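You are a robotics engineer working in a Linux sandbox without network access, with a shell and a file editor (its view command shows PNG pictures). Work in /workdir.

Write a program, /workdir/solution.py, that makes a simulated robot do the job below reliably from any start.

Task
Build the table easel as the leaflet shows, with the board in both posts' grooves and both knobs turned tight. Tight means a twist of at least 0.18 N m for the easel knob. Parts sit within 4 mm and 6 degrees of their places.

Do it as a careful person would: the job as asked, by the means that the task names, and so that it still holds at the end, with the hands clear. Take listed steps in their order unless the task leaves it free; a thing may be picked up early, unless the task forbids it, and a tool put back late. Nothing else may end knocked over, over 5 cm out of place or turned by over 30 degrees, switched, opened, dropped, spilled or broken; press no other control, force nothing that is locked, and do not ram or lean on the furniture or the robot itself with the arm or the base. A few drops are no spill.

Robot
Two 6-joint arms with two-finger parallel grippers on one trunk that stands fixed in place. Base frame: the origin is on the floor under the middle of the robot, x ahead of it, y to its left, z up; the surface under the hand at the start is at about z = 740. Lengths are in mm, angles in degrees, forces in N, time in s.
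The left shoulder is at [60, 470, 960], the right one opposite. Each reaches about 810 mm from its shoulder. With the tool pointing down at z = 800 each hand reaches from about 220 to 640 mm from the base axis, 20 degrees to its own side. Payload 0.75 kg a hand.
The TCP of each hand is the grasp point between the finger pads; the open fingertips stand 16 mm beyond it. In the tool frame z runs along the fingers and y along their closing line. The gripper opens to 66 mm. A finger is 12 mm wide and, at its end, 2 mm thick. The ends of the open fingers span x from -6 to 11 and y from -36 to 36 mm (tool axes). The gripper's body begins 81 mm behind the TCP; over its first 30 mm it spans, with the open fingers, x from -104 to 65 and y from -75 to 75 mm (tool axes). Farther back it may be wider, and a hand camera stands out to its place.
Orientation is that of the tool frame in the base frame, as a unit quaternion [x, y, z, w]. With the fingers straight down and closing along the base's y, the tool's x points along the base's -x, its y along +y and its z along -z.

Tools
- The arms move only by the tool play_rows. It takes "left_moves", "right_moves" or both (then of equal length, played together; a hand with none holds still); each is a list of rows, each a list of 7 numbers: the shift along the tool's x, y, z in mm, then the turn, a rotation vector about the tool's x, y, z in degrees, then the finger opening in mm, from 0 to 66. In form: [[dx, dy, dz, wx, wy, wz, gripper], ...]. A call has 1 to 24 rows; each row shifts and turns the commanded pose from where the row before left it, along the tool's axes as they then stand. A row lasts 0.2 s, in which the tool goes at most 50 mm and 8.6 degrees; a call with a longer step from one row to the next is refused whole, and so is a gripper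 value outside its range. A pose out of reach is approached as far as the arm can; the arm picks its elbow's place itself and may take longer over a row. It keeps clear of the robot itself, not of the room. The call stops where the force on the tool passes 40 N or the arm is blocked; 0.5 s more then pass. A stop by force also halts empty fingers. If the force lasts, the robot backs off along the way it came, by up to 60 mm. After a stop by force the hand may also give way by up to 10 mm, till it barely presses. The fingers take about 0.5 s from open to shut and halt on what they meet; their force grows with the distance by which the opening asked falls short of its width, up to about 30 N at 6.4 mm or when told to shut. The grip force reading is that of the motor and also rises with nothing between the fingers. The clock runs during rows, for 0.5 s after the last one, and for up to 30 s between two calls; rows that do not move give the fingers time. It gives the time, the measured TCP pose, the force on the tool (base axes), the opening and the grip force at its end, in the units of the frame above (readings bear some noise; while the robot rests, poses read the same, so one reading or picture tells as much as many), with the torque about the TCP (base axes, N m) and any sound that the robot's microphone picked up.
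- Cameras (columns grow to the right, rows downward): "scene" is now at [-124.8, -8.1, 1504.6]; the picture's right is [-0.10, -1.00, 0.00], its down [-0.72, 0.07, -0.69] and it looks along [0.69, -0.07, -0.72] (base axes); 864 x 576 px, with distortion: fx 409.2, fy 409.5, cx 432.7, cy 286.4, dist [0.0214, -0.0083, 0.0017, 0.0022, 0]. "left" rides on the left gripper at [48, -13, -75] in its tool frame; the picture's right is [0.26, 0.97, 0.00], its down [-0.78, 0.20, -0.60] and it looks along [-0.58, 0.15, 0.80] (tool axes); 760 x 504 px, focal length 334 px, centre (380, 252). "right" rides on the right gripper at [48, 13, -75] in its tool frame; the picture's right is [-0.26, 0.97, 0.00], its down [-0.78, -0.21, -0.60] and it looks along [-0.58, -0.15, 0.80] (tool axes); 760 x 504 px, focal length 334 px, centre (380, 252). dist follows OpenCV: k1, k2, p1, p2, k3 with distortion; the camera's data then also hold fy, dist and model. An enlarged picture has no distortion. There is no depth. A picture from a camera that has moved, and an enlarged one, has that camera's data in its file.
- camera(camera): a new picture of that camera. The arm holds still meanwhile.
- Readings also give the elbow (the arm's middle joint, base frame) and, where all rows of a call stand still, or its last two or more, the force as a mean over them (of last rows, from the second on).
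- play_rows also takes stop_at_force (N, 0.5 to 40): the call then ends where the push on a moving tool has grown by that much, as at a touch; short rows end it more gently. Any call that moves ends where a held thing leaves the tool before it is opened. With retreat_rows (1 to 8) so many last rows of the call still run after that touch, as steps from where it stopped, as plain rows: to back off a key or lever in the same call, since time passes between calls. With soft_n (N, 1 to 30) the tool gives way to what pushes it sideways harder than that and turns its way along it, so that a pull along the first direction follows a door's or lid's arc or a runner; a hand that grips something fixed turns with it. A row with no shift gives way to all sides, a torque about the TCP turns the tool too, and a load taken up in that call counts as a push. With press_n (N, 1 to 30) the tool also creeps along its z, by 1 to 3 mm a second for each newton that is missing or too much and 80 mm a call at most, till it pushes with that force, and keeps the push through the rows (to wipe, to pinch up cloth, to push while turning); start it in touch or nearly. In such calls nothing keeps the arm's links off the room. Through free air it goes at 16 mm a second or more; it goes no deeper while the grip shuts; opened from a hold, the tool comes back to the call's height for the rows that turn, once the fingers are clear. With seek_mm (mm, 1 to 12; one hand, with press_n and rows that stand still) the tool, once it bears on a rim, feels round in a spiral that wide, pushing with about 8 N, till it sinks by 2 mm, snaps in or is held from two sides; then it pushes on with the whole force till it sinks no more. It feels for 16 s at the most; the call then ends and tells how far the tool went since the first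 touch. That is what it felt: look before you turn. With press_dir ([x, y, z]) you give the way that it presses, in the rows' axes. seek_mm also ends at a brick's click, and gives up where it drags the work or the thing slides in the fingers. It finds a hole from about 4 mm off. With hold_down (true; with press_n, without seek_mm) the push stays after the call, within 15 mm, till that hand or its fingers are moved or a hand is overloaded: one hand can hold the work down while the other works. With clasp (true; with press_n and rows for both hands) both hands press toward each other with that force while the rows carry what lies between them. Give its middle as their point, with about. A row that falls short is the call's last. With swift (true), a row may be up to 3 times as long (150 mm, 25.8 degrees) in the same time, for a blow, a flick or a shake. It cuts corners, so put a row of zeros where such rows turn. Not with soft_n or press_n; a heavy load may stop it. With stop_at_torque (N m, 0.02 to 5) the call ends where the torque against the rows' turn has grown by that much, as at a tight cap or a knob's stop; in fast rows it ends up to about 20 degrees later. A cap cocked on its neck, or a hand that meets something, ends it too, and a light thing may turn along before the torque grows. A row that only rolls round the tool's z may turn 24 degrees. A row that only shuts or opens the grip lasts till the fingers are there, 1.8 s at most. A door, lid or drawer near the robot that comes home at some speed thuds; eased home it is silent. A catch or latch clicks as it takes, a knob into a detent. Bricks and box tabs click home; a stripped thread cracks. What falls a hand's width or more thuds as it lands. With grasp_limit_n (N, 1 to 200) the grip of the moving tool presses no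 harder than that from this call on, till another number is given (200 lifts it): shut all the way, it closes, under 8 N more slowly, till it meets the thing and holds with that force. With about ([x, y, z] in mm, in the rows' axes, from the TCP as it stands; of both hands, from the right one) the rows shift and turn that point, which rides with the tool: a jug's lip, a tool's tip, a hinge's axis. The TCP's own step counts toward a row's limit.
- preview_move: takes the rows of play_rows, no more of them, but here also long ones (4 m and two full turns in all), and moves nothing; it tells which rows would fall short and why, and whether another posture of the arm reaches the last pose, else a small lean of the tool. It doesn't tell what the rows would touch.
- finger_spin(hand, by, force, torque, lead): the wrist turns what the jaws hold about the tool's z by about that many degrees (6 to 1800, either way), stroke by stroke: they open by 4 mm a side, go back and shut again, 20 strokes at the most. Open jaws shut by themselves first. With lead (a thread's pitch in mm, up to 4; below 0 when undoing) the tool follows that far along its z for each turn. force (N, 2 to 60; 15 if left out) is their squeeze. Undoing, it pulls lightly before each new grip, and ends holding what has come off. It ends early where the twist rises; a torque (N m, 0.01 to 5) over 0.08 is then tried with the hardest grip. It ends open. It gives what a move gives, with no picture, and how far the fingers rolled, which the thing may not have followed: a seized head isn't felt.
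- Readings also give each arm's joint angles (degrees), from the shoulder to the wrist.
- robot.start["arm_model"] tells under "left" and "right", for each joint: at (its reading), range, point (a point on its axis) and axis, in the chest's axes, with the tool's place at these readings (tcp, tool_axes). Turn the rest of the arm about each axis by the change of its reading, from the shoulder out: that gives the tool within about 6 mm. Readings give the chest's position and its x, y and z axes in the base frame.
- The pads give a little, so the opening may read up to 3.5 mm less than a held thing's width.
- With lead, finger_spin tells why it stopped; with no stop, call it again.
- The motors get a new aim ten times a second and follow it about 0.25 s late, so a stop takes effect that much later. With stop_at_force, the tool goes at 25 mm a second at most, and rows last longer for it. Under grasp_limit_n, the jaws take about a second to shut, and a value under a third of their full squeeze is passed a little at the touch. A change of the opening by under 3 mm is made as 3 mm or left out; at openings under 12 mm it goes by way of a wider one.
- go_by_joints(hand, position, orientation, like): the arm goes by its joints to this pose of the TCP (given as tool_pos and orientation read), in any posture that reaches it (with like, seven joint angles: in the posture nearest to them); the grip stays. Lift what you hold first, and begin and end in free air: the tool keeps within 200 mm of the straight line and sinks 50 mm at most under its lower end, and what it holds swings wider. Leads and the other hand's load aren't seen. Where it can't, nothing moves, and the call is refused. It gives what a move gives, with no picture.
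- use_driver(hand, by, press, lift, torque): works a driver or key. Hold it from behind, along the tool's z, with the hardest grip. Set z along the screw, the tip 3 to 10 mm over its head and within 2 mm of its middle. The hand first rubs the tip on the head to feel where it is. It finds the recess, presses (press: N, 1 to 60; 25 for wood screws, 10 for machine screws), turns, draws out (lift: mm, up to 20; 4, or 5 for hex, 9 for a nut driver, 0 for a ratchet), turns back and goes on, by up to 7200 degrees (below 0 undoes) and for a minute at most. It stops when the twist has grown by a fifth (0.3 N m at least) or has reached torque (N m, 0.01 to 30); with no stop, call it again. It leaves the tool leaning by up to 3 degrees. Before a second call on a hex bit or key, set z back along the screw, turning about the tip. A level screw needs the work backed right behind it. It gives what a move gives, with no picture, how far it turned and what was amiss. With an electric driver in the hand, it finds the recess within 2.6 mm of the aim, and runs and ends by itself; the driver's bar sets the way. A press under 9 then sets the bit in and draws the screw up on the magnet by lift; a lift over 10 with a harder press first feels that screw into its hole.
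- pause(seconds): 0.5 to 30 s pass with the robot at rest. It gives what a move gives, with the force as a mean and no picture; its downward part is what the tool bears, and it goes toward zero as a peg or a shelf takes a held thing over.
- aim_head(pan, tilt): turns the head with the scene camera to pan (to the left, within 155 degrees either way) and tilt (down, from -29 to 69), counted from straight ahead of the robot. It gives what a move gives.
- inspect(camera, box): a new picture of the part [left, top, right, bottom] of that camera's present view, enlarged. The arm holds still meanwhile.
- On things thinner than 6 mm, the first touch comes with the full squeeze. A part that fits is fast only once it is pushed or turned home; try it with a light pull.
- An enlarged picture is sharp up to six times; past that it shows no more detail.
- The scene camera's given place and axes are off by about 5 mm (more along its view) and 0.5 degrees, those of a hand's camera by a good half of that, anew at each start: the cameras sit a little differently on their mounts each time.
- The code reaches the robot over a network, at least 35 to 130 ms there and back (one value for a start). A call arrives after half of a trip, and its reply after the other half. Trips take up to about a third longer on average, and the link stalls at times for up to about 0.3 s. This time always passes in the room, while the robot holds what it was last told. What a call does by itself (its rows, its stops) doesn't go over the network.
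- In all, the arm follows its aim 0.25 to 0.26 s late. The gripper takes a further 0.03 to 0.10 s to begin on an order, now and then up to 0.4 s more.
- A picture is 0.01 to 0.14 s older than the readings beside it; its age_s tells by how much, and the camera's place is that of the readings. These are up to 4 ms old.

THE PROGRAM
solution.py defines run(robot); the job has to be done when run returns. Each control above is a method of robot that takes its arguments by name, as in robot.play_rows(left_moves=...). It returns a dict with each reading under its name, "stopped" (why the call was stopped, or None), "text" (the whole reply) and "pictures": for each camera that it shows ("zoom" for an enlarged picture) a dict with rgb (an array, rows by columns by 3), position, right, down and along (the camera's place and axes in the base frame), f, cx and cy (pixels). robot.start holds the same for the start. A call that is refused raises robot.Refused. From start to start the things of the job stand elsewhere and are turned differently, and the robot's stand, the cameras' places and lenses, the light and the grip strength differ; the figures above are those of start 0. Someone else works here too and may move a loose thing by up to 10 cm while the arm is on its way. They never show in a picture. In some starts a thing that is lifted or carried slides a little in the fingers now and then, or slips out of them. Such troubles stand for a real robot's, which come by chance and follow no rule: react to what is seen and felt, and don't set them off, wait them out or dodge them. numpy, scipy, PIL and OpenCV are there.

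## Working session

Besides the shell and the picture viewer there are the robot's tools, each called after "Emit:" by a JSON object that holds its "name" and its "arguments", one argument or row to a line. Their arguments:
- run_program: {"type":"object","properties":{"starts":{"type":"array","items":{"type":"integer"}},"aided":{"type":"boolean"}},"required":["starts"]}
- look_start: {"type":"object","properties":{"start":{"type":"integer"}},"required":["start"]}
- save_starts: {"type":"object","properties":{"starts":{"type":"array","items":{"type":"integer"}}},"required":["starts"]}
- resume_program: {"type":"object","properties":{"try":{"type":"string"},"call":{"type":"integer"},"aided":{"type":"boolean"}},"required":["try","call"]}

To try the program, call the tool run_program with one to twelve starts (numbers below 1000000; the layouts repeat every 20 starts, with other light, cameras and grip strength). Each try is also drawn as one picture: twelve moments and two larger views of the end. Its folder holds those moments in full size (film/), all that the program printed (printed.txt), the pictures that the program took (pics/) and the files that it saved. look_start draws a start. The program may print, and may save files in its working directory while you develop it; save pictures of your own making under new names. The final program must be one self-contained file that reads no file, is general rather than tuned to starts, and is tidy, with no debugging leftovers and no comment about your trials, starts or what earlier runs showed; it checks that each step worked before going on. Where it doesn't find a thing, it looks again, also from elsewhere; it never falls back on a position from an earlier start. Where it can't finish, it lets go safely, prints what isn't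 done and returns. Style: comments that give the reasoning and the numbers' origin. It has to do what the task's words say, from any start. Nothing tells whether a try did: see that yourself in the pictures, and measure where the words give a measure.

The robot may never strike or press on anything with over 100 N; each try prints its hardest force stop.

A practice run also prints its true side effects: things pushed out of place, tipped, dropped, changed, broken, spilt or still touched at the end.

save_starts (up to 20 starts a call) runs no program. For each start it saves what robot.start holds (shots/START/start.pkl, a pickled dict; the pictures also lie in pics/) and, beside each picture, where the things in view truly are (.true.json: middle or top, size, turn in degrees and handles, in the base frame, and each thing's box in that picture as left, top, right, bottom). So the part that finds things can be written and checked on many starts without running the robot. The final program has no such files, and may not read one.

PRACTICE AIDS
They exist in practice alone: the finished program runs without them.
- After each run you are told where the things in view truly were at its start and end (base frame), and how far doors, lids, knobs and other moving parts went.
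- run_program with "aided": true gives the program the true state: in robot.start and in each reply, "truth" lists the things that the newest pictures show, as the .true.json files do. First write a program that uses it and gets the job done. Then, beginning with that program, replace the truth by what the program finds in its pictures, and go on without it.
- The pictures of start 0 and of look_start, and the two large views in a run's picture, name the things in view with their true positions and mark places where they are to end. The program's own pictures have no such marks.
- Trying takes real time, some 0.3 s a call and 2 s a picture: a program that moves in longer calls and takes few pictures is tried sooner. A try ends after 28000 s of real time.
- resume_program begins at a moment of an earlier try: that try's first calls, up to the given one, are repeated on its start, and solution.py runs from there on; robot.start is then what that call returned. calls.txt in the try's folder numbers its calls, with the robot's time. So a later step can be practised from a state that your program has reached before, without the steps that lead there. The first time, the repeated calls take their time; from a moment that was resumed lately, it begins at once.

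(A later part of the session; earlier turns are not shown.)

```bash
cd /workdir; cat src/80_skills.py src/90_job.py
```

```text
# ---------------------------------------------------------------------------
# Skills: taking a part, setting it into its place, and moving the base.
# ---------------------------------------------------------------------------

GRIP_FORCE = dict(roll=16, cup=9)      # paper and thin plastic; all else takes the full squeeze
PUSH_FORCE = dict(post=8, fork=8, rail=6, knob=4, board=4, roll=3, cup=3)
# The task asks for 0.18 N m. The rest covers the reading's noise and the share of friction that grows with the load;
# the pads would slip from about 0.35 N m on.
TIGHT_TWIST = 0.26


class Hands:
    def __init__(self, room):
        self.room, self.planner = room, Planner(room)

    # -- through free air

    def go(self, arm, q, wary=False):
        """`wary`: makes sure before the last leg that the base, with all that stands in it, is still where it was."""
        *vias, last = self.planner.way(arm, q)
        for via in vias:
            arm.jump(via)
        if wary and not self.room.stands(self.room.base, [self.room.scene_view(corners(self.room.base))]):
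            raise Trouble("the base has moved")
        arm.jump(last)

    def go_to(self, arm, tool, near):
        q = arm.posture(tool, near, 1.0)
        if q is None:
            raise Trouble(f"the {arm.hand} arm doesn't reach")
        self.go(arm, q, wary=True)

    def home(self, arm):
        """Beside the table's corner, clear of the other arm and of the scene camera's view."""
        return arm.postures(frame(-Z, -X, (250, 520 * arm.side, 1050)))[0]

    def park(self, arm):
        if np.abs(arm.q - self.home(arm)).max() > 8:
            self.go(arm, self.home(arm))

    def calibrate(self, arm):
        """Looks at the things on the table with the wrist bent and rolled in several ways, from so high
        that the readings' errors do no harm."""
        target = middle(self.room.base) + (0, 120 * arm.side, 0)
        for tilt, swing, roll in ((0, 0, 0), (35, -50, 0), (35, 20, 60), (25, 70, -60)):
            rotation = turn(Z, -35 * arm.side + swing * arm.side) @ turn(Y, -tilt) @ frame(-Z, -X) @ turn(Z, roll)
            sight = (rotation @ arm.camera.local)[:3, 2]
            tool = shift(*target - 220 * unit(sight * (1, 1, 0)) * (1 + sight[2])) @ shift(0, 0, 210) @ rotation
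            found = arm.postures(tool, 5)
            if found:
                self.go(arm, min(found, key=strain))
                self.room.look([arm])

    def look_around(self):
        """What the head doesn't see may lie behind something. The hands' cameras look from above it all."""
        room = self.room
        for arm in room.arms:
            for x, y, swing in ((330, 90, -60), (480, 170, -50), (330, 330, 0), (520, 380, 0), (400, 560, 40)):
                found = arm.postures(shift(x, y * arm.side, 1080) @ turn(Z, swing * arm.side) @ turn(Y, -25) @ frame(-Z, -X), 5)
                if found and room.missing() and not arm.held:
                    self.go(arm, min(found, key=strain))
                    view = room.hand_view(arm)
                    room.complete(view, lambda points: view)
            self.park(arm)

    # -- taking

    def pick(self, plan, rise):
        arm, part, grasp = plan.arm, plan.part, plan.grasp
        arm.grasp = grasp
        arm.set_grip(grasp.opening)
        self.go_to(arm, grasp.approach(part.pose)[0], plan.start)
        part.loosen((2, 2, 0.5), (0.3, 0.3, 1.5))
        for step in (1, 2):
            self.room.look([arm], [corners(part)], [part])
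            tools = grasp.approach(part.pose)
            arm.move(tools[step], pace=4, free=step == 1)
        if not isinstance(grasp, Scoop):
            arm.settle(tools[2], [PINCH], 1.3, 2)
        note("at grasp", difference(arm.tool.pose, tools[2]))
        self.close(arm, grasp, part)
        if isinstance(grasp, Scoop):
            part.pose = arm.tool.pose @ inverse(grasp.local)
        arm.origin = part.pose, rise + grasp.extra_rise, arm.q
        part.attach(arm.tool)
        part.allow((0.4, 0.3, 0.4), (0.5, 0.5, 0.5), grasp.point)
        part.guesses, arm.held = [], part
        arm.move(shift(0, 0, rise + grasp.extra_rise) @ arm.tool.pose, free=False)
        self.check_hold(arm, [corners(part)], 1.5)
        note("lifted", arm.opening, difference(part.local, inverse(grasp.local), grasp.point))

    def close(self, arm, grasp, part):
        arm.set_grip(0, GRIP_FORCE.get(part.name, 200))
        note("closed", arm.opening, grasp.width)
        if not grasp.holds(arm.opening) or arm.opening > grasp.width + 8:
            raise Trouble(f"the fingers didn't close on the {part.name}")

    def check_hold(self, arm, spots, slide, *wanted):
        """Looks how the part lies in the fingers. They keep it centred and square between them,
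        but along the pads it may have slid by some `slide` mm, and swung."""
        part, grasp = arm.held, arm.grasp
        if not grasp.holds(arm.opening):
            raise Trouble(f"the {part.name} has left the fingers")
        point, axis = apply(part.local, grasp.point), part.local[:3, :3] @ grasp.axis
        part.local = shift(0, -point[1]) @ turn(np.cross(axis, Y), angle_between(axis, Y), point) @ part.local
        # A knob is held by its middle, so it doesn't swing; and its squat outline would tell a swing poorly.
        part.loosen(slide * np.array([1, 0.3, 1]), slide * np.array([0.2, 0.2, 1] if part.name == "knob" else [0.4, 2, 0.2]))
        self.room.look([arm], spots, [part, *wanted])

    # -- setting in

    def carry(self, arm, goal):
        """To above the goal, in the best way for the part as it now lies in the hand."""
        arm.grasp.local = inverse(arm.held.local)
        plan = self.planner.transfer(arm.held, None, 0, goal)
        if not plan:
            raise Trouble(f"the {arm.hand} hand can't bring the {arm.held.name} there as it holds it")
        self.go_to(arm, shift(0, 0, goal.hover) @ plan.end @ arm.grasp.local, plan.arrival)

    def tool_for(self, arm, goal, height):
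        """The tool's pose that holds the part so high over its place."""
        return shift(0, 0, height) @ goal.nearest(arm.held.pose) @ inverse(arm.held.local)

    def tips(self, arm, goal):
        """The held part's tips in the tool's axes."""
        return apply(inverse(arm.tool.pose), goal.tips_of(arm.held.pose))

    def watch(self, arm, goal, slide):
        spot = np.r_[goal.tips_of(arm.held.pose), goal.marks() + goal.depth * Z]
        self.check_hold(arm, [spot], slide, *goal.supports())
        note("   seen", goal.miss(arm.held.pose).ravel(), difference(arm.held.pose, goal.nearest(arm.held.pose))[3:])

    def height(self, arm, goal):
        return goal.miss(arm.held.pose)[:, 2].max()

    def go_over(self, arm, goal, height, free=False):
        arm.move(self.tool_for(arm, goal, height), point=self.tips(arm, goal).mean(0), pace=4, free=free)

    def press(self, arm, goal, shake):
        arm.press(self.tips(arm, goal).mean(0), np.linspace(0, PUSH_FORCE[goal.kind], 20 if shake else 10), shake)
        note("   pressed", goal.miss(arm.held.pose).ravel())

    def lean_in(self, arm, goal, signs, tilt):
        tools, corner = self.planner.leaning(arm, goal, signs, tilt)
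        arm.move(tools[0], point=corner, pace=5)
        self.watch(arm, goal, 0.5)
        tools, corner = self.planner.leaning(arm, goal, signs, tilt)
        arm.settle(tools[1], [corner], 1.2, 3)
        note("   leaning", goal.nearest(arm.held.pose)[:2, :3] @ signs, tilt, apply(arm.tool.pose, corner) - apply(tools[1], corner))
        arm.move(*tools[2:], point=corner, pace=2, free=False)

    def drop_in(self, arm, goal, aside):
        """Lines the tips up just over the rim and lowers them."""
        self.go_over(arm, goal, goal.depth + 6, True)
        self.watch(arm, goal, 0.5)
        tips = self.tips(arm, goal)
        arm.settle(shift(*aside) @ self.tool_for(arm, goal, goal.depth + 2.5), tips, 0.65, 6)
        note("   settled", goal.miss(arm.held.pose).ravel())
        if goal.depth:
            arm.nudge(shift(*aside) @ self.tool_for(arm, goal, goal.depth - 3), tips, free=False)

    def enter(self, arm, goal):
        """Gets the part started in its place. The arm is too soft to slide it about on the rim,
        so where it lands there it is lifted and lined up anew, in one way or the other by turns."""
        self.watch(arm, goal, 1.5)
        self.carry_on(arm, goal)
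        leanings = self.planner.leanings(arm, goal)
        for attempt in range(10):
            if leanings and attempt % 3 < 2:
                self.lean_in(arm, goal, *leanings[attempt // 2 % len(leanings)])
            else:       # from the fourth try on the aim wanders, in case the pictures mislead
                self.drop_in(arm, goal, turn(Z, 137 * attempt)[:3, 0] * 0.25 * max(0, attempt - 2))
            note("   pushed", attempt, goal.miss(arm.held.pose).ravel())
            if not goal.depth:
                return
            if goal.depth - 5 < self.height(arm, goal) < goal.depth + 1.5:
                self.press(arm, goal, 0)
            if self.height(arm, goal) < goal.depth - goal.bite / 2:
                self.watch(arm, goal, 0.7)
                if self.height(arm, goal) < goal.depth - goal.bite and np.abs(goal.miss(arm.held.pose)[:, :2]).max() < 3:
                    return
            arm.move(shift(0, 0, goal.depth + 9 - goal.miss(arm.held.pose)[:, 2].min()) @ arm.tool.pose, pace=4, free=False)
            self.watch(arm, goal, 1)
        raise Trouble(f"the {arm.held.name} doesn't go in")

    def carry_on(self, arm, goal):
        """If the part has swung in the fingers on its way, the hand needs other room than was planned."""
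        distance, angle = gap(self.tool_for(arm, goal, goal.hover), arm.tool.pose)
        if distance > 12 or angle > 4:
            self.carry(arm, goal)
            self.watch(arm, goal, 1)
        if goal.kind == "board":        # it has 2.6 mm to spare on either side between the studs
            arm.settle(self.tool_for(arm, goal, goal.hover - 3), self.tips(arm, goal), 1.2, 4)

    def slide_home(self, arm, goal):
        """In short pushes, so that a jam builds up little force: the arm gives a mm for each 0.75 N.
        What sticks is pressed and shaken."""
        stalls = 0
        while stalls < 4 and (height := self.height(arm, goal)) > 1.2 + 0.4 * stalls:
            if stalls % 2:
                self.press(arm, goal, stalls)
            else:
                self.go_over(arm, goal, max(height - 22, 0) - 3)
                note("   slid", goal.miss(arm.held.pose).ravel())
            if height - self.height(arm, goal) < 2:
                stalls += 1
                self.watch(arm, goal, 1)
            elif goal.depth > 50:
                stalls = 0
                self.watch(arm, goal, 0.7)

    def open(self, arm):
        arm.relax()
        arm.set_grip(arm.grasp.opening)
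        arm.held = None

    def let_go(self, arm, goal):
        part = arm.held
        self.open(arm)
        part.attach(self.room.base)
        part.guesses = [part.local]
        part.pose = goal.nearest(part.pose)
        part.allow(0.25, 0.3, apply(inverse(part.pose), goal.marks().mean(0)))
        part.loosen(0.8, 1.2)
        arm.move(self.planner.retreat(arm, arm.grasp.standoff), pace=5, free=False)
        self.room.look([arm], [corners(part)], [part])
        part.guesses = []
        note("END", part.name, goal.miss(part.pose).ravel(), difference(part.pose, goal.nearest(part.pose))[3:])

    def put_back(self, arm):
        """Lays the part down as it lay when it was gripped."""
        part, (where, rise, near) = arm.held, arm.origin
        tool = where @ inverse(part.local)
        self.go_to(arm, shift(0, 0, rise) @ tool, near)
        arm.move(tool, pace=4, free=False)
        self.open(arm)
        self.room.lay(part)
        part.loosen((2, 2, 1), (1, 1, 2))
        arm.move(self.planner.retreat(arm, arm.grasp.standoff), pace=5, free=False)

    # -- screwing

    def tighten(self, goal):
        """Screws a knob down stroke by stroke. Turned blindly, it would seat faster than the arm can stop, so
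        the last 1.5 mm that the pictures show go in short turns, after each of which the twist is read.
        It counts as tight when, down on the rail, it has borne the full twist in two separate grips."""
        knob = goal.part
        arm, q = self.planner.spinning(knob)
        arm.grasp = Grasp((0, 0, KNOB_GRIP), Y, -Z, 33, spare=21)
        arm.set_grip(arm.grasp.opening)
        self.go(arm, q, wary=True)
        self.centre(arm, goal, 2)
        frictions, borne = [], 0
        for stroke in range(16):
            self.close(arm, arm.grasp, knob)
            height = THREAD_LENGTH + goal.miss(knob.pose)[0, 2]
            twist = self.stroke(arm, 0 if borne else (height - 1.5) * 360, np.median(frictions or [0.08]), borne)
            note("   spun", stroke, round(height, 1), round(twist, 2), round(arm.q[5]), arm.opening)
            arm.relax()
            arm.set_grip(arm.grasp.opening)
            borne = borne + 1 if twist > TIGHT_TWIST else 0
            if borne == 2:
                break
            if arm.q[5] > 0:
                frictions.append(-arm.roll(-STROKE - arm.q[5]))
            self.centre(arm, goal, 0.7)
        arm.move(shift(0, 0, SPIN_STANDOFF) @ arm.tool.pose, free=False)
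        self.room.look([arm], [corners(knob)], [knob])
        height = THREAD_LENGTH + goal.miss(knob.pose)[0, 2]
        note("TIGHT", borne, round(height, 1), np.round(frictions, 2))
        if borne < 2 or height > 2:
            raise Trouble("the knob isn't tight on the rail")
        goal.tight = True

    def centre(self, arm, goal, doubt):
        """Looks at a knob and brings the open fingers round it."""
        knob = goal.part
        knob.loosen((doubt, doubt, 1), (0.3, 0.3, 15))
        self.room.look([arm], [corners(knob)], [knob])
        tool = spin_pose(knob, arm.tool.pose[:3, 0])
        if gap(tool, arm.tool.pose)[0] > 10:
            arm.move(tool, pace=4)
            return self.centre(arm, goal, 0.7) if doubt > 1 else None
        arm.settle(tool, [PINCH], 1.0, 3)

    def stroke(self, arm, blind, friction, gently):
        """Rolls on till the wrist's travel ends, the twist is enough, or the knob starts to leave the pads,
        which then close further. The twist grows by about 0.02 N m a degree once the knob has seated."""
        twist, width = 0.0, arm.opening
        while arm.q[5] < STROKE - 3 and twist <= TIGHT_TWIST and arm.opening > width - 0.8:
            step = 2.5 if gently or twist > 0.12 else max(blind, 12)
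            step = min(step, STROKE - arm.q[5])
            twist, blind = arm.roll(step, PUSH_FORCE["knob"] - 1) - friction, blind - step
            note("      rolled", round(step, 1), round(twist, 2), arm.opening)
            gently = gently and twist > 0.03
        return twist

    # -- moving the base

    def drag(self, base, path):
        """Slides the base along a path, held at its two ends, as far as one grasp allows."""
        arms = self.room.arms
        while not (plan := self.planner.drag(base, path)):
            path = path[:len(path) * 2 // 3]
            if len(path) < 2:
                raise Trouble("the hands can't both reach the base")
        walls, runs, postures = zip(*plan)
        for arm, wall, (first, *_) in zip(arms, walls, postures):
            arm.grasp = wall
            arm.set_grip(wall.opening)
            self.go(arm, first)
        base.loosen((2, 2, 0), (0, 0, 1))
        self.room.look(arms, [corners(base)], [base])
        if gap(base.pose, path[0])[0] > 6:
            raise Trouble("the base has moved")
        for arm, tools in zip(arms, runs):
            arm.move(base.pose @ inverse(path[0]) @ tools[1], pace=5, free=False)
        try:
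            for arm, wall in zip(arms, walls):
                self.close(arm, wall, base)
            self.pull(base, path, walls, [tools[1:-1] for tools in runs])
        finally:
            for arm, wall in zip(arms, walls):
                arm.relax()
                arm.set_grip(wall.opening)
            for arm in arms:
                arm.move(arm.tool.pose @ shift(0, 0, -STANDOFF), free=False)
            base.loosen((3, 3, 0), (0, 0, 2))
        self.room.look(arms, [corners(base)], [base])
        note("base", base.pose[:2, 3], heading(base.pose[:3, 0]), "wanted", path[-1][:2, 3], heading(path[-1][:3, 0]))

    def pull(self, base, path, walls, runs):
        """The soft joints trail under the base's friction, so each hand adds a level force that grows with
        what the base trailed, up to 8 N, and takes 1.5 N of its weight."""
        arms = self.room.arms

        def pads():
            return np.array([apply(arm.tool.pose, PINCH) for arm in arms])

        holds, forces = apply(inverse(base.pose), pads()), np.zeros((2, 3))
        for k in [*range(1, len(path)), len(path) - 1]:
            spots, moves = apply(path[k], holds), {}
            for arm, tools, spot, force in zip(arms, runs, spots, forces):
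                q = arm.posture(pose(tools[k][:3, :3], spot) @ shift(*-PINCH), arm.q)
                if q is None:
                    raise Trouble("the hands can't both reach the base")
                aim = arm.aim_for(q, q - arm.q) + arm.lead(q, force + 1.5 * Z)
                moves[arm.hand + "_moves"] = arm.rows(np.linspace(arm.aim, aim, 7)[1:])
            reply = self.room.robot.play_rows(**moves)
            for arm in arms:
                arm.read(reply)
                arm.aim = None if reply["stopped"] else arm.aim
            if not all(wall.holds(arm.opening) for arm, wall in zip(arms, walls)):
                return
            swung = turn(Z, heading(pads()[1] - pads()[0]) - heading(holds[1] - holds[0]))
            base.pose = shift(*(pads().mean(0) - apply(swung, holds.mean(0)))[:2], BASE_TOP) @ swung
            forces = 0.9 * forces + 0.2 * (spots - apply(base.pose, holds))
            forces /= np.maximum(1, np.linalg.norm(forces, axis=1, keepdims=True) / 8)
            note("   dragged", k, (pads() - spots).ravel().round(), forces[:, :2].ravel().round(1), *[np.round(reply[h + "_wrist_force"]) for h in SIDE], arms[0].opening, arms[1].opening)
            if reply["stopped"]:
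                return

# ---------------------------------------------------------------------------
# The job, in the leaflet's order.
# ---------------------------------------------------------------------------

class PostTops:
    """A frame midway between the two posts' tops, with x toward the right one. The posts have some play
    in their sockets, and board and rail have to meet them where they stand."""

    def __init__(self, goals):
        self.goals = goals

    @property
    def pose(self):
        left, right = (apply(goal.part.pose if goal.part else goal.poses()[0], (0, 0, POST_LENGTH)) for goal in self.goals)
        return frame(Z, right - left, (left + right) / 2)


class Builder:
    def __init__(self, robot):
        self.room = Room(robot)
        self.hands = Hands(self.room)
        self.planner = self.hands.planner
        self.goals, self.current = [], None

    @property
    def base(self):
        return self.room.base

    def prepare(self):
        room = self.room
        for arm in room.arms:
            room.fit_camera(arm)
            arm.jump(self.hands.home(arm))
        room.face_table()
        room.take_stock()
        if room.missing():
            self.hands.look_around()
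        if not room.all("base") or len(room.all("tray")) < 2:
            raise Trouble("the base or a tray isn't to be seen")
        for arm in room.arms:
            self.hands.calibrate(arm)
            self.hands.park(arm)
        self.list_goals()

    def list_goals(self):
        """Of each pair the place that is harder to reach from the parts' tray comes first."""
        base, sides = self.base, dict(left=-1, right=1)
        forks = [Goal(f"{side} fork", "fork", base, shift(sides[side] * FORK_X, FORK_Y, -SLOT_DEPTH) @ turn(Z, 90),
                      SLOT_DEPTH, alike=turns(Z, 2)) for side in ("right", "left")]
        roll = Goal("paper roll", "roll", base, shift(0, FORK_Y, NOTCH_FLOOR + 5 - SLOT_DEPTH) @ turn(Y, 90), 18,
                    [(0, 0, -FORK_X), (0, 0, FORK_X)], [a @ b for a in turns(Z, 12) for b in turns(X, 2)], forks)
        posts = [Goal(f"{side} post", "post", base, shift(s * POST_X, 0, -SOCKET_DEPTH) @ turn(Z, 90 + 90 * s),
                      SOCKET_DEPTH) for side, s in sides.items()]
        tops, groove = PostTops(posts), POST_LENGTH - SOCKET_DEPTH
        board = Goal("board", "board", tops, shift(0, 0, BOARD_HEIGHT / 2 - groove), groove,
                     [(s * BOARD_WIDTH / 2, 0, -BOARD_HEIGHT / 2) for s in (-1, 1)],
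                     [a @ b for a in turns(Z, 2) for b in turns(X, 2)], posts)
        rail = Goal("rail", "rail", tops, shift(0, 0, RAIL_THICKNESS / 2), STUD_LENGTH,
                    [(s * POST_X, 0, -RAIL_THICKNESS / 2) for s in (-1, 1)],
                    [a @ b for a in turns(Z, 2) for b in turns(X, 2)], [*posts, board])
        knobs = [Goal(f"{side} knob", "knob", tops, shift(s * POST_X, 0, RAIL_THICKNESS + THREAD_LENGTH),
                      STUD_LENGTH - RAIL_THICKNESS - THREAD_LENGTH, alike=turns(Z, 12), under=[*posts, rail])
                 for side, s in sides.items()]
        cups = [Goal(f"{side} cup", "cup", base, shift(sides[side] * CUP_X, CUP_Y, -RECESS_DEPTH), RECESS_DEPTH,
                     alike=turns(Z, 16)) for side in ("right", "left")]
        self.goals = [*forks, roll, *posts, board, rail, *knobs, *cups]

    # -- the base

    def base_path(self):
        """Both studs are in reach of a hand from above only if the base lies across, near the table's edge.
        It is turned midway between the trays, by a quarter turn or so at a time, with its corners on the table."""
        right, left = sorted((corners(tray)[:, 1] for tray in self.room.all("tray")), key=np.mean)
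        between, spare = (right.max() + left.min()) / 2, max(0, (left.min() - right.max()) / 2 - 138)
        place = shift(self.room.area()[0][0] + 92, np.clip(0, between - spare, between + spare), BASE_TOP) @ turn(Z, -90)
        distance, angle = gap(place, self.base.pose)
        if distance < 22 and angle < 8:
            return None
        marks = [self.base.pose]
        if angle > 25:
            now = heading(self.base.pose[:3, 0])
            rest = wrap(-90 - now)
            pivot = shift(max(self.room.area()[0][0] + 140, 375), between, BASE_TOP)
            marks += [pivot @ turn(Z, now), pivot @ turn(Z, now + (rest if angle < 110 else rest / 2))]
        if angle < 110:
            marks.append(place)
        path = marks[:1]
        for a, b in zip(marks, marks[1:]):
            count = int(np.dot(gap(a, b), (1, 1.7)) / 16) + 1      # a recess goes 1.7 mm for each degree
            path += [blend(a, b, k / count) for k in range(1, count + 1)]
        return path

    # -- the parts

    def survey(self):
        """Clears the view, finds what has moved, and notes which places are filled."""
        for arm in self.room.arms:
            self.hands.park(arm)
        self.room.review()
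        if self.room.missing():
            self.hands.look_around()
        for goal in self.goals:     # a part that was found right once is given up only when it is clearly out of place
            if goal.part not in self.room.things or not goal.met_by(goal.part, 2):
                goal.part = next((part for part in self.loose(goal.kind)
                                  if goal.met_by(part) and not self.room.holder(part)), None)
                if goal.part:
                    goal.part.attach(self.base)
        checkpoint(self)

    def loose(self, kind):
        return [part for part in self.room.all(kind) if all(part is not goal.part for goal in self.goals)]

    def sunk(self, part):
        """How deep a part is in one of the places for its kind, whichever way it is turned there."""
        misses = [(goal, goal.miss(part.pose)) for goal in self.goals if goal.kind == part.name]
        return max([0] + [goal.depth - miss[:, 2].min() for goal, miss in misses if np.abs(miss[:, :2]).max() < 6])

    def rise(self, part):
        """How far a part has to be lifted to be free."""
        return max(30, self.sunk(part) + HOVER)

    def stations(self, goal):
        """Places where a part can be put down to be taken anew, by the other hand or from another side."""
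        if goal.kind == "post":
            return [Goal("socket", "post", self.base, goal.local @ spin, goal.depth) for spin in turns(Z, 4)[1:]]
        if goal.kind == "fork":
            return [other for other in self.goals if other.kind == "fork" and other is not goal and not other.part]
        if goal.kind == "knob":
            return [Goal("rail's top", "knob", goal.parent, shift(x, 0, RAIL_THICKNESS), 0, alike=turns(Z, 12),
                         under=goal.under) for x in (-70, -45, -20)]
        return []

    def plan(self, goal):
        loose = self.loose(goal.kind)

        def last_leg(part, start, rise):
            return self.planner.transfer(part, start, rise, goal)

        plans = [plan for plan in (last_leg(part, part.pose, self.rise(part)) for part in loose) if plan]
        for station in self.stations(goal) if not plans else ():
            for part in loose:
                first = self.planner.transfer(part, part.pose, self.rise(part), station)
                second = first and last_leg(part, first.end, max(30, station.depth + HOVER))
                if second:
                    plans.append(first._replace(cost=first.cost + second.cost))
        if not plans:
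            raise Trouble(f"no hand can bring a {goal.kind} to its place")
        plan = min(plans, key=lambda plan: plan.cost)
        note("PLAN", goal.title, "->", plan.goal.title, round(plan.cost, 1), plan.arm.hand, plan.grasp.point, plan.start.round(), plan.arrival.round())
        return plan

    def advance(self, goal, failures):
        """One step toward filling a place. After a failure, a part that is still in a hand is taken on to where
        it was bound; after two in a row it is put back, to be taken anew."""
        hands = self.hands
        holder = next((arm for arm in self.room.arms if arm.held), None)
        if holder and failures % 2 == 0 and holder.origin:
            return hands.put_back(holder)
        if not holder:
            if any(goal in other.under and other.part for other in self.goals) and not goal.part:
                raise Trouble("other parts are in its way")
            path = goal.kind != "cup" and failures < 5 and self.base_path()
            if path:
                return hands.drag(self.base, path)
            if goal.part:
                return hands.tighten(goal)
            self.current = self.plan(goal)
            hands.pick(self.current, self.rise(self.current.part))
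        arm, place = self.current.arm, self.current.goal
        hands.carry(arm, place)
        hands.enter(arm, place)
        hands.slide_home(arm, place)
        hands.let_go(arm, place)

    def recover(self):
        """Frees the hands after a step went wrong. A part that is still held is lifted clear."""
        for arm in self.room.arms:
            part = arm.held
            arm.jump(arm.q)
            if part:
                arm.set_grip(0, GRIP_FORCE.get(part.name, 200))
            if part and arm.grasp.holds(arm.opening):
                arm.move(shift(0, 0, self.rise(part)) @ arm.tool.pose, free=False)
            elif part or arm.grip == 0:
                if part:        # it may have dropped into its place, or back to where it lay
                    self.room.lay(part)
                    part.guesses = [self.current.goal.nearest(part.pose), arm.origin[0]]
                arm.held = None
                arm.set_grip(arm.grasp.opening)
                arm.move(self.planner.retreat(arm, arm.grasp.standoff), free=False)

    def attempt(self, step, *arguments):
        try:
            step(*arguments)
            return True
        except Trouble as trouble:
            note("TROUBLE", step.__name__, trouble)
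            self.trouble = trouble
            return False

    def build(self):
        """Each place gets a dozen steps. The leaflet's order is binding, so the work ends at one that stays empty."""
        any(self.attempt(self.prepare) for _ in range(3))
        steps, failures = Counter(), Counter()
        while (goal := next((goal for goal in self.goals if not goal.done), None)) and steps[goal] < 12 and failures[goal] < 7:
            steps[goal] += 1
            self.planner.whim = 2.0 * failures[goal]
            if not self.attempt(self.advance, goal, failures[goal]):
                failures[goal] += 1
                self.attempt(self.recover)
            self.attempt(self.survey)
        print("not done:", [goal.title for goal in self.goals if not goal.done])


def run(robot):
    Builder(robot).build()
```

```bash
cd /workdir; cat dev/logger.py dev/build.sh dev/ed.py dev/ck.py dev/brief.py; ls dev runs | head -150
```

```text
# ---- development only: record every call ----
import pickle as _pk, sys as _sys, time as _tm, base64 as _b64, traceback as _tb
np.set_printoptions(precision=2,suppress=True,linewidth=220,legacy='1.25')
class _Rec:
    def __init__(s,robot):
        s._r=robot; s.Refused=robot.Refused; s.start=robot.start; s._f=open('log.pkl','wb'); s.n=_N0; s._put('start',{},robot.start)
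    def _put(s,n,k,r):
        if isinstance(r,dict): r={**r,'pictures':{c:{a:b for a,b in p.items() if a!='rgb'} for c,p in r.get('pictures',{}).items()}}
        _pk.dump((n,k,r),s._f); s._f.flush()
    def __getattr__(s,n):
        def call(**k):
            s.n+=1
            try: r=getattr(s._r,n)(**k)
            except s.Refused as e:
                s.n-=1; note('REFUSED',n,str(e)[:200]); raise
            s._put(n,k,r)
            if r.get('stopped'): note('STOPPED',n,r['stopped'])
            if 'sound' in r and r['sound']: note('SOUND',r['sound'])
            return r
        return call
_vi=View.__init__; _fi=Fit.__init__
def _v(s,picture,carrier,offset=np.eye(4),balance=(1,1,1)):
    _vi(s,picture,carrier,offset,balance); s._d=(int(np.asarray(picture['rgb'])[::8,::8].sum()),{a:b for a,b in picture.items() if a!='rgb'},offset,balance)
def _f(s,views,subjects,free,others=()):
    s._d=(list(views),list(subjects),list(others),[b.doubt for b in free]); _fi(s,views,subjects,free,others)
View.__init__=_v; Fit.__init__=_f; _ff=None
def trace_fit(fit,tag=''):
    global _ff
    _ff=_ff or open('fits.pkl','wb'); views,subjects,others,doubts=fit._d
    B=list(dict.fromkeys(x for b in subjects+others+fit.free+[v.carrier for v in views] for x in b.lineage())); ix=lambda l:[B.index(b) for b in l]
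    _pk.dump(dict(n=_rec.n,tag=tag,views=[(*v._d,B.index(v.carrier)) for v in views],subjects=ix(subjects),others=ix(others),free=ix(fit.free),doubts=doubts,starts=fit.starts,
        bodies=[(b.name,float(b.shape.middle[1] if b.name=='finger' else -b.shape.solids[3].middle[1]) if b.name in('finger','tool') else 0,b.local,B.index(b.parent) if b.parent else None,b.pivot) for b in B]),_ff); _ff.flush()
    note('      fit',tag,' '.join('%s %.2f'%(b.name,fit.firmness(b)) for b in dict.fromkeys(t.body for t in fit.traces) if fit.lengths([b])[1]>20 and fit.firmness(b)<0.65),'|',*[fit.moved(b) for b in fit.free if b.name in('tool','head')])
def checkpoint(B):
    R=B.room; T=R.things; ix=lambda t:T.index(t) if t in T else None
    d=dict(n=_rec.n,things=[(t.name,t.local if t.parent in T else t.pose,ix(t.parent),t.play,t.pivot) for t in T],head=R.head.local,goals=[ix(g.part) for g in B.goals],
           arms=[{k:getattr(a,k) for k in('errors','covariance','trails','balance','grip','aim','q')}|dict(cam=a.camera.local) for a in R.arms])
    _pk.dump(d,open('ck%03d.pkl'%_rec.n,'wb')); note('CHECKPOINT')
def restore(robot):
    B=Builder(robot); R=B.room; d=_pk.loads(_b64.b64decode(_CK)); R.head.local=d['head']
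    for a,s in zip(R.arms,d['arms']):
        a.camera.local=s.pop('cam'); a.__dict__.update(s); a.update_bodies()
    R.things=[Body(n,SHAPES[n],l) for n,l,*_ in d['things']]
    for t,(n,l,p,play,pivot) in zip(R.things,d['things']): t.parent=None if p is None else R.things[p]; t.play=t.doubt=play; t.pivot=pivot
    R.face_table(); B.list_goals()
    for g,k in zip(B.goals,d['goals']): g.part=None if k is None else R.things[k]
    return B
_run=run
def run(robot):
    global _out,_rec,note
    _rec=_Rec(robot); _out=open('notes.txt','w'); t0=_tm.time()
    def note(*a): print('[%d]'%_rec.n,*a,file=_out,flush=True)
    try:
        if 'experiment' in globals(): experiment(restore(_rec) if _CK else Builder(_rec))
        elif _CK: restore(_rec).build()
        else: _run(_rec)
    except Exception as e:
        note(_tb.format_exc()); print('CRASH',repr(e)[:200])
    finally: print('calls %d wall %.0f s'%(_rec.n,_tm.time()-t0))
#!/bin/bash
# build.sh [experiment file or -] [checkpoint file]
cd /workdir
{ cat src/[0-9]*.py; [ -n "$1" ] && [ "$1" != - ] && cat $1
  if [ -n "$2" ]; then echo "_CK='$(base64 -w0 $2)'"; echo "_N0=$(basename $2 .pkl | sed 's/ck0*//')"; else echo "_CK=None;_N0=0"; fi
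  cat dev/logger.py; } > solution.py
python3 -c "import runpy; runpy.run_path('solution.py')"
def sub(p,a,b,n=1):
    p='/workdir/src/'+[f for f in __import__('os').listdir('/workdir/src') if f.startswith(str(p))][0]
    s=open(p).read(); assert s.count(a)>=1,(p,a[:60]); open(p,'w').write(s.replace(a,b) if n==0 else s.replace(a,b,n))
def between(p,a,b,new):
    p='/workdir/src/'+[f for f in __import__('os').listdir('/workdir/src') if f.startswith(str(p))][0]
    s=open(p).read(); i=s.index(a); j=s.index(b,i) if b else len(s); open(p,'w').write(s[:i]+new+s[j:])
exec(open('/workdir/dev/lib.py').read())
import time
note=print
checkpoint=trace_fit=lambda *a:None
class _R: pass
def load(run,n):
    d='/workdir/runs/'+run; r=_R(); r.start=readlog(d)[0][2]; B=Builder(r); R=B.room
    f=sorted((int(os.path.basename(p)[2:-4]),p) for p in glob.glob(d+'/ck*.pkl')); c=pickle.load(open([p for k,p in f if k<=n][-1],'rb')); R.head.local=c['head']
    for a,s in zip(R.arms,c['arms']):
        a.camera.local=s.pop('cam'); a.__dict__.update(s); a.update_bodies()
    R.things=[Body(n,SHAPES[n],l) for n,l,*_ in c['things']]
    for t,(n,l,p,play,pivot) in zip(R.things,c['things']): t.parent=None if p is None else R.things[p]; t.play=t.doubt=play; t.pivot=pivot
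    p=loadpic(sorted(glob.glob(d+'/pics/*_scene.png'))[1][:-4]); R.whole=View(p,R.head,stated_pose(p)); B.list_goals()
    for g,k in zip(B.goals,c['goals']): g.part=None if k is None else R.things[k]
    return B
"""brief.py RUNDIR... : one line per transfer"""
import sys,re
for d in sys.argv[1:]:
    print('==',d); out=''
    for l in open(f'/workdir/runs/{d}/notes.txt'):
        m=re.match(r'\[(\d+)\]\s+(\S+)\s*(.*)',l)
        if not m: out+='\n'+l.rstrip()[:150] if ('Error' in l or 'Trouble' in l or ', in ' in l) else ''; continue
        n,k,rest=m.groups(); V=[[float(x) for x in g.split()] for g in re.findall(r'\[([-\d.\se+]+)\]',rest)]
        if k=='PLAN': out+='\n[%s] %s:'%(n,rest.split('[')[0].strip())
        elif k=='leaning': out+=' L'
        elif k=='settled': out+=' S'
        elif k in('pushed',): out+='%.0f'%max(V[0][2::3])
        elif k=='pressed': out+=' p%.0f'%max(V[0][2::3])
        elif k=='slid': out+=' s%.0f'%max(V[0][2::3])
        elif k=='END': out+=' END %s %.0f°'%(np.round(V[0],1).tolist() if 0 else '%.1f/%.1f'%(max(abs(x) for i,x in enumerate(V[0]) if i%3!=2),max(V[0][2::3])),max(map(abs,V[1])))
        elif k=='refind': out+=' {%s %s}'%tuple(rest.split()[:2])
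        elif k in('TROUBLE','STOPPED','SOUND','lost','found','TIGHT','spun'): out+=' <%s %s %s>'%(n,k,rest[:130])
        elif k=='base': out+='\n[%s] base %s'%(n,re.sub(r'(\.\d)\d+',r'\1',rest))
    print(out.strip())
dev:
a.png
all0.png
all1.png
b.png
brief.py
build.sh
cal.pkl
chk.py
ck.py
col.py
d_board.png
d_cup.png
d_knob.png
d_post.png
d_rail.png
d_roll.png
d_tray.png
dims.py
draw.py
e1.py
e2.py
e3.py
e4.py
e5.py
e6.py
e7.py
e8.py
e9.py
ed.py
fits.py
goals.py
kn.py
lay.py
lean.py
lib.py
logger.py
mont.py
o1.txt
o2.txt
r2.py
rect.py
src_v0
src_v1
t1.py
t10.py
t11.py
t12.py
t13.py
t14.py
t15.py
t16.py
t17.py
t18.py
t19.py
t2.py
t20.py
t21.py
t22.py
t23.py
t24.py
t25.py
t26.py
t27.py
t28.py
t3.py
t4.py
t5.py
t6.py
t7.py
t8.py
t9.py
tr.py

runs:
002_start0
003_start0
004_start0
005_start7
006_start0
007_start0
007_start2
007_start9
008_start0
009_start0
010_start0
011_start0
011_start16
011_start8
012_start15
012_start5
013_start0
013_start1
013_start12
013_start8
014_start0
014_start1
014_start12
014_start8
015_start0
016_start0
016_start7
016_start8
017_start0
017_start2
017_start27
017_start9
018_start20
018_start23
018_start29
018_start34
019_start23
019_start25
019_start29
019_start34
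020_start41
020_start42
020_start43
020_start44
020_start46
020_start48
020_start51
020_start57
021_start48
```

```bash
cd /workdir; ls -R runs/021_start48 | head -20; cp -r src dev/src_v2; cat dev/lib.py; cat dev/fits.py; cat dev/t24.py; cat dev/t13.py; cat dev/t26.py
```

```text
runs/021_start48:
pics

runs/021_start48/pics:
000_left.json
000_left.png
000_right.json
000_right.png
000_scene.json
000_scene.png
import glob, json, pickle, sys, os
import numpy as np, cv2
np.set_printoptions(precision=2,suppress=True,linewidth=200)
for _f in sorted(glob.glob('/workdir/src/[0-9]*.py')): exec(compile(open(_f).read(),_f,'exec'))
sys.path.insert(0,'/workdir/dev')
from mont import mont
def loadpic(p):
    c=json.load(open(p+'.json')); c['rgb']=cv2.imread(p+'.png')[:,:,::-1]; return c
exec(open('/workdir/dev/draw.py').read())
def truth_bodies(i,things=None):
    T=things or json.load(open(f'/workdir/shots/{i}/pics/000_scene.true.json'))['things']; out=[]
    ry=[t['yaw'] for t in T if t['name']=='paper roll'][0]
    for t in T:
        n=t['name'].split()[-1]
        if n not in SHAPES: continue
        sh=SHAPES[n]; mid=(sh.corners.min(0)+sh.corners.max(0))/2
        if n=='tray': t={**t,'yaw':t['yaw']+90,'centre':[*t['centre'][:2],748]}
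        yaw=t['yaw']; R={'fork':turn(X,-90),'board':turn(X,-90),'roll':turn(Y,90),'post':turn(Y,90)@turn(Z,180)}.get(n,np.eye(4))
        if n=='post': yaw=ry
        out.append(Body(n,SHAPES[n],shift(*t['centre'])@turn(Z,yaw)@R@shift(*-mid)))
    return out
def rundir(n=None):
    return sorted(glob.glob('/workdir/runs/*'))[-1] if n is None else glob.glob('/workdir/runs/%03d_*'%int(n))[0]
def readlog(d):
    f=open(glob.glob(d+'/**/log.pkl',recursive=True)[0],'rb'); L=[]
    while True:
        try: L.append(pickle.load(f))
        except EOFError: return L
def callpic(d,k): return loadpic(glob.glob(d+'/pics/%03d_*.png'%k)[0][:-4])
"""fits.py RUN_DIR n [n ...] : redraws recorded fits into dev/a.png"""
exec(open('/workdir/dev/lib.py').read())
note=lambda *a:None
def records(d):
    f=open(f'/workdir/runs/{d}/fits.pkl','rb'); L=[]
    while True:
        try: L.append(pickle.load(f))
        except Exception: return L
_maps={}
def picmap(d):
    if d not in _maps:
        c=f'/workdir/runs/{d}/map.pkl'
        if not os.path.exists(c): pickle.dump({int(cv2.imread(p)[::8,::8].sum()):p for p in glob.glob(f'/workdir/runs/{d}/pics/*.png')},open(c,'wb'))
        _maps[d]=pickle.load(open(c,'rb'))
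    return _maps[d]
_S={('finger',s):finger_shape(s) for s in(-1,1)}|{('tool',s):palm_shape(s) for s in(-1,1)}
def scene(d,r,start=False):
    B=[Body(n,_S.get((n,np.sign(s))) or {**SHAPES,'upper arm':UPPER_ARM_SHAPE,'forearm':FOREARM_SHAPE}.get(n),l) for n,s,l,p,pv in r['bodies']]
    for b,(n,s,l,p,pv) in zip(B,r['bodies']): b.parent=None if p is None else B[p]; b.pivot=pv
    for k,dbt,st in zip(r['free'],r['doubts'],r['starts']):
        if start: B[k].local=st; B[k].doubt=dbt
    V=[View({**pic,'rgb':cv2.imread(picmap(d)[cs])[:,:,::-1]},B[c],off,bal) for cs,pic,off,bal,c in r['views']]
    return V,*[[B[k] for k in r[key]] for key in('subjects','free','others')]
def paint(fit,views,label=''):
    ims=[]
    for v in views:
        im=np.clip(v.rgb[:,:,::-1],0,255).astype('u1').copy()
        for t in fit.traces:
            if t.view is v:
                for p,h in zip(v.project(apply(t.body.pose,t.points))[0],t.hits()): cv2.circle(im,(int(p[0]*16),int(p[1]*16)),16,(0,255,0) if h else (255,0,255),-1,cv2.LINE_AA,4)
        cv2.putText(im,label,(5,22),0,0.8,(0,255,255),2); ims.append(im)
    return ims
if __name__=='__main__':
    d=sys.argv[1]; R=records(d); ims=[]
    for n in sys.argv[2:]:
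        r=[r for r in R if r['n']<=int(n.rstrip('as')) and (r['tag']!='')==('a' in n)][-1]; V,*rest=scene(d,r,'s' in n); fit=Fit(V,*rest); ims+=paint(fit,V,str(r['n']))
        print(r['n'],' '.join('%s %.2f'%(b.name,fit.firmness(b)) for b in dict.fromkeys(t.body for t in fit.traces)))
    mont(ims,2,'/workdir/dev/a.png',1 if len(ims)<5 else 0.8)
exec(open('/workdir/dev/lib.py').read())
note=print
trace_fit=lambda *a:None
d='/workdir/runs/'+sys.argv[1]
L=readlog(d); PICS=iter(sorted((p for p in glob.glob(d+'/pics/*.png') if not os.path.basename(p).startswith('000')),key=lambda p:int(os.path.basename(p).split('_')[0])))
class R:
    Refused=Exception
    def __init__(s): s.k=0; s.start=L[0][2]
    def __getattr__(s,n):
        def call(**kw):
            s.k+=1
            name,k,r=L[s.k]; assert name==n,(name,n,s.k)
            if n=='inspect' and k!=kw: print('box differs',k,kw)
            r=dict(r); r['pictures']={c:{**p,'rgb':cv2.imread(next(PICS))[:,:,::-1]} for c,p in r['pictures'].items()} if n in('camera','inspect') else {}
            return r
        return call
B=Builder(R()); room=B.room
for arm in room.arms:
    room.fit_camera(arm); arm.jump(B.hands.home(arm))
room.face_table()
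_t=room.test
def test(kind,where,view):
    if kind=='post':
        thing = Body(kind, SHAPES[kind], where)
        print('  traces',len(Trace(view,thing,room.bodies())),len(Trace(view,thing,[])),[(b.name,len(Trace(view,thing,[b]))) for b in room.bodies() if len(Trace(view,thing,[b]))<len(Trace(view,thing,[]))],middle(thing))
    r=_t(kind,where,view)
    if kind=='post': print('   ->',r[:2],middle(r[2])); 
    return r
room.test=test
room.take_stock()
exec(open('/workdir/dev/lib.py').read())
import time
note=lambda *a:print("    ",*a[1:7],end="") if a[0]=="PLAN" else None
checkpoint=trace_fit=lambda *a:None
class R: pass
def mock(i):
    r=R(); r.start=pickle.load(open(f'/workdir/shots/{i}/start.pkl','rb')); B=Builder(r); room=B.room
    for a in room.arms:
        a.camera.local=inverse(forward(a.side,a.q))@stated_pose(r.start['pictures'][a.hand]); a.q=B.hands.home(a); a.update_bodies()
    room.things=truth_bodies(i); p=r.start['pictures']['scene']; room.whole=View(p,room.head,stated_pose(p)); B.list_goals(); return B
def dry(i):
    B=mock(i); room=B.room; P=B.planner; print('start',i)
    if room.missing(): print('   missing',room.missing()); return
    while (path:=B.base_path()):
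        t=time.time()
        while not P.drag(B.base,path): path=path[:len(path)*2//3]; assert len(path)>1
        B.base.pose=path[-1]; print('    drag %.1fs'%(time.time()-t),len(path),path[-1][:2,3])
    for g in B.goals:
        while not g.part:
            t=time.time()
            try: p=B.plan(g)
            except Trouble as e:
                print('   FAIL',g.title,e); part=[x for x in room.all(g.kind) if all(x is not o.part for o in B.goals)][0]; part.pose=g.poses()[0]; g.part=part; break
            t1=time.time(); a=p.arm; a.opening=p.grasp.opening; n=[]
            try:
                n.append(len(P.way(a,p.start))); tools=p.grasp.approach(p.part.pose); tools.append(shift(0,0,B.rise(p.part))@tools[-1]); a.q=a.trace(tools,p.start)[-1]; a.opening=p.grasp.width; a.update_bodies()
                p.part.parent=a.tool; p.part.local=inverse(p.grasp.local); a.held=p.part
                n.append(len(P.way(a,p.arrival))); a.held=None; p.part.parent=None; p.part.local=p.end
                a.q=a.trace(P.setting(p.end@p.grasp.local,p.goal,p.grasp),p.arrival)[-1]; a.opening=p.grasp.opening; a.update_bodies()
                n.append(len(P.way(a,B.hands.home(a))))
            except Trouble as e: print('   FAIL way',n,e)
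            a.held=None; p.part.parent=None; p.part.local=p.end; a.q=B.hands.home(a); a.update_bodies()
            print('         plan %.1fs ways %.1fs'%(t1-t,time.time()-t1),n,'z',(p.end@p.grasp.local)[:3,2])
            if p.goal is g: g.part=p.part
if __name__=='__main__':
  for i in map(int,sys.argv[1:]): dry(i)
exec(open('/workdir/dev/ck.py').read())
B=load('020_start43',72); P=B.planner; path=B.base_path(); print(len(path),[round(heading(p[:3,0])) for p in path])
while not (plan := P.drag(B.base, path)): path = path[:len(path) * 2 // 3]; print('cut',len(path))
walls,runs,PS=zip(*plan)
for order in ((0,1),(1,0)):
    for a in B.room.arms: a.q=B.hands.home(a); a.update_bodies()
    for k in order:
        a=B.room.arms[k]; a.opening=walls[k].opening; t=time.time()
        try: w=P.way(a,PS[k][0]); print(a.hand,len(w),time.time()-t)
        except Trouble as e: print(e,time.time()-t)
        a.q=PS[k][0]; a.update_bodies()
        print('   room',clearance(hand_at(a,a.tool.pose,a.opening)+limbs_at(a,a.q),P.obstacles(a)),a.tool.pose[:3,3],a.tool.pose[:3,2])
```

View /workdir/runs/021_start48/pics/000_scene.png

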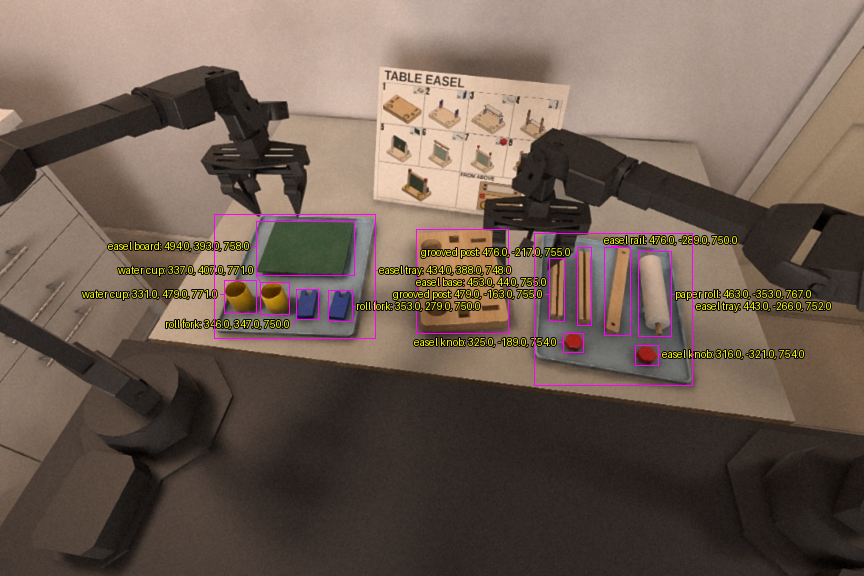

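```bash
cd /workdir; cat runs/021_start48/pics/000_scene.json | head -60; ls runs/020_start41; cat runs/020_start41/printed.txt | tail -40; python3 dev/brief.py 020_start41 020_start46 | sed 's/<[0-9]* spun[^>]*> *//g' | cut -c1-260
```

```text
{"position": [-131.2, 10.8, 1495.7], "right": [0.1422, -0.9898, 0.0], "down": [-0.7875, -0.1132, -0.6058], "along": [0.5997, 0.0862, -0.7956], "f": 441.8, "cx": 432.7, "cy": 286.4, "fy": 442.1, "dist": [0.0214, -0.0083, 0.0017, 0.0022, 0], "model": "radial", "age_s": 0.021}calls.txt
ck053.pkl
ck095.pkl
ck1009.pkl
ck130.pkl
ck186.pkl
ck321.pkl
ck361.pkl
ck409.pkl
ck449.pkl
ck523.pkl
ck580.pkl
ck620.pkl
ck737.pkl
ck772.pkl
ck925.pkl
ck967.pkl
film
film.png
fits.pkl
log.pkl
map.pkl
notes.txt
pics
printed.txt
solution.py
not done: []
calls 1009 wall 3040 s
== 020_start41
{base 0.05} <45 TROUBLE advance the base isn't where it was expected> {base 0.03} <52 lost base [452.45 -10.42 754.55]> <53 found base [358.41  21.75 755.  ] [0. 0. 1.]>
[92] base [343.6    0.7] -90.0 wanted [344.1   0.  ] -89.9
[95] right fork -> right fork 8.9 left: L13 s-0 END 0.3/-0.0 0°
[130] left fork -> left fork 6.0 left: L21 p20 L20 p16 s2 s2 END 0.1/0.3 1°
[186] paper roll -> paper roll 2.4 right: S16 p16 S17 p15 S15 p15 S16 p16 S18 p18 S17 p16 S16 p16 S16 p15 s1 END 0.6/0.7 0°
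[321] left post -> left post 4.2 right: L10 s-0 END 0.4/0.9 1°
[361] right post -> socket 7.3 right: L11 s2 s2 p2 s2 END 0.5/0.9 0°
[409] right post -> right post 1.2 right: L9 s0 END 0.3/1.1 1°
[449] board -> board 15.0 left: S152 s124 s102 s78 s55 s32 s9 s1 s0 p2 s1 {board 0.99} END 2.0/-1.0 0°
[523] rail -> rail 6.5 right: S24 p24 S19 p16 s2 s1 END 0.4/0.2 2°
[580] left knob -> left knob 3.6 right: S-1 p-1 END 0.6/-1.1 0° <735 TIGHT 2 -0.0 [0.08 0.05 0.11 0.09 0.08 0.02 0.11]>
[737] right knob -> right knob 0.1 right: S2 p-0 END 0.3/-1.1 0° <922 TIGHT 2 -1.0 [0.07 0.08 0.09 0.12 0.13 0.11 0.11]>
[925] right cup -> right cup 8.1 left: S17 p15 s-2 END 0.1/-1.0 0°
[967] left cup -> left cup 4.4 left: S16 p15 s-3 END 0.2/-1.2 0°
== 020_start46
[80] base [342.6  39.1 ] -89.8 wanted [341.1  39.2] -89.9
[83] right fork -> right fork 7.1 left: L17 p12 s10 s10 p10 s8 p1 END 0.9/-0.5 1°
[131] left fork -> left fork 7.4 left: L14 s-0 END 0.2/-0.1 0°
[169] paper roll -> paper roll 3.1 right: S16 p14 s2 s1 END 0.8/0.7 0°
[215] left post -> left post 4.4 right: L10 s-0 END 0.1/0.2 0°
[255] right post -> socket 7.9 right: L13 s-1 END 0.1/-0.3 1°
[297] right post -> right post 1.3 right: L9 s1 END 0.2/1.5 0°
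[337] board -> board 15.7 left: S157 p157 S158 p157 S157 p157 S154 p150 s124 s99 s76 s54 s31 s10 s0 END 1.3/0.1 0° {cup 0.96}
[447] rail -> rail 7.8 right: S19 p13 s2 s2 END 0.6/1.1 2°
[492] left knob -> left knob 4.5 right: S4 p3 {post 0.0} S2 p-0 END 0.8/-0.3 0° <666 TIGHT 2 0.2 [0.08 0.09 0.08 0.06 0.12 0.08 0.1 ]>
[669] right knob -> right knob 0.1 right: S3 p3 S-0 p-1 END 1.2/-1.1 1° <883 TIGHT 2 -0.9 [0.1  0.09 0.11 0.09 0.17 0.1  0.11]>
[886] right cup -> right cup 4.7 left: S16 p13 s-3 END 0.0/-1.5 0°
[928] left cup -> left cup 4.1 left: S18 p18 S19 p19 S20 p19 S19 p19 S17 p17 s-3 END 0.1/-0.8 0°
```

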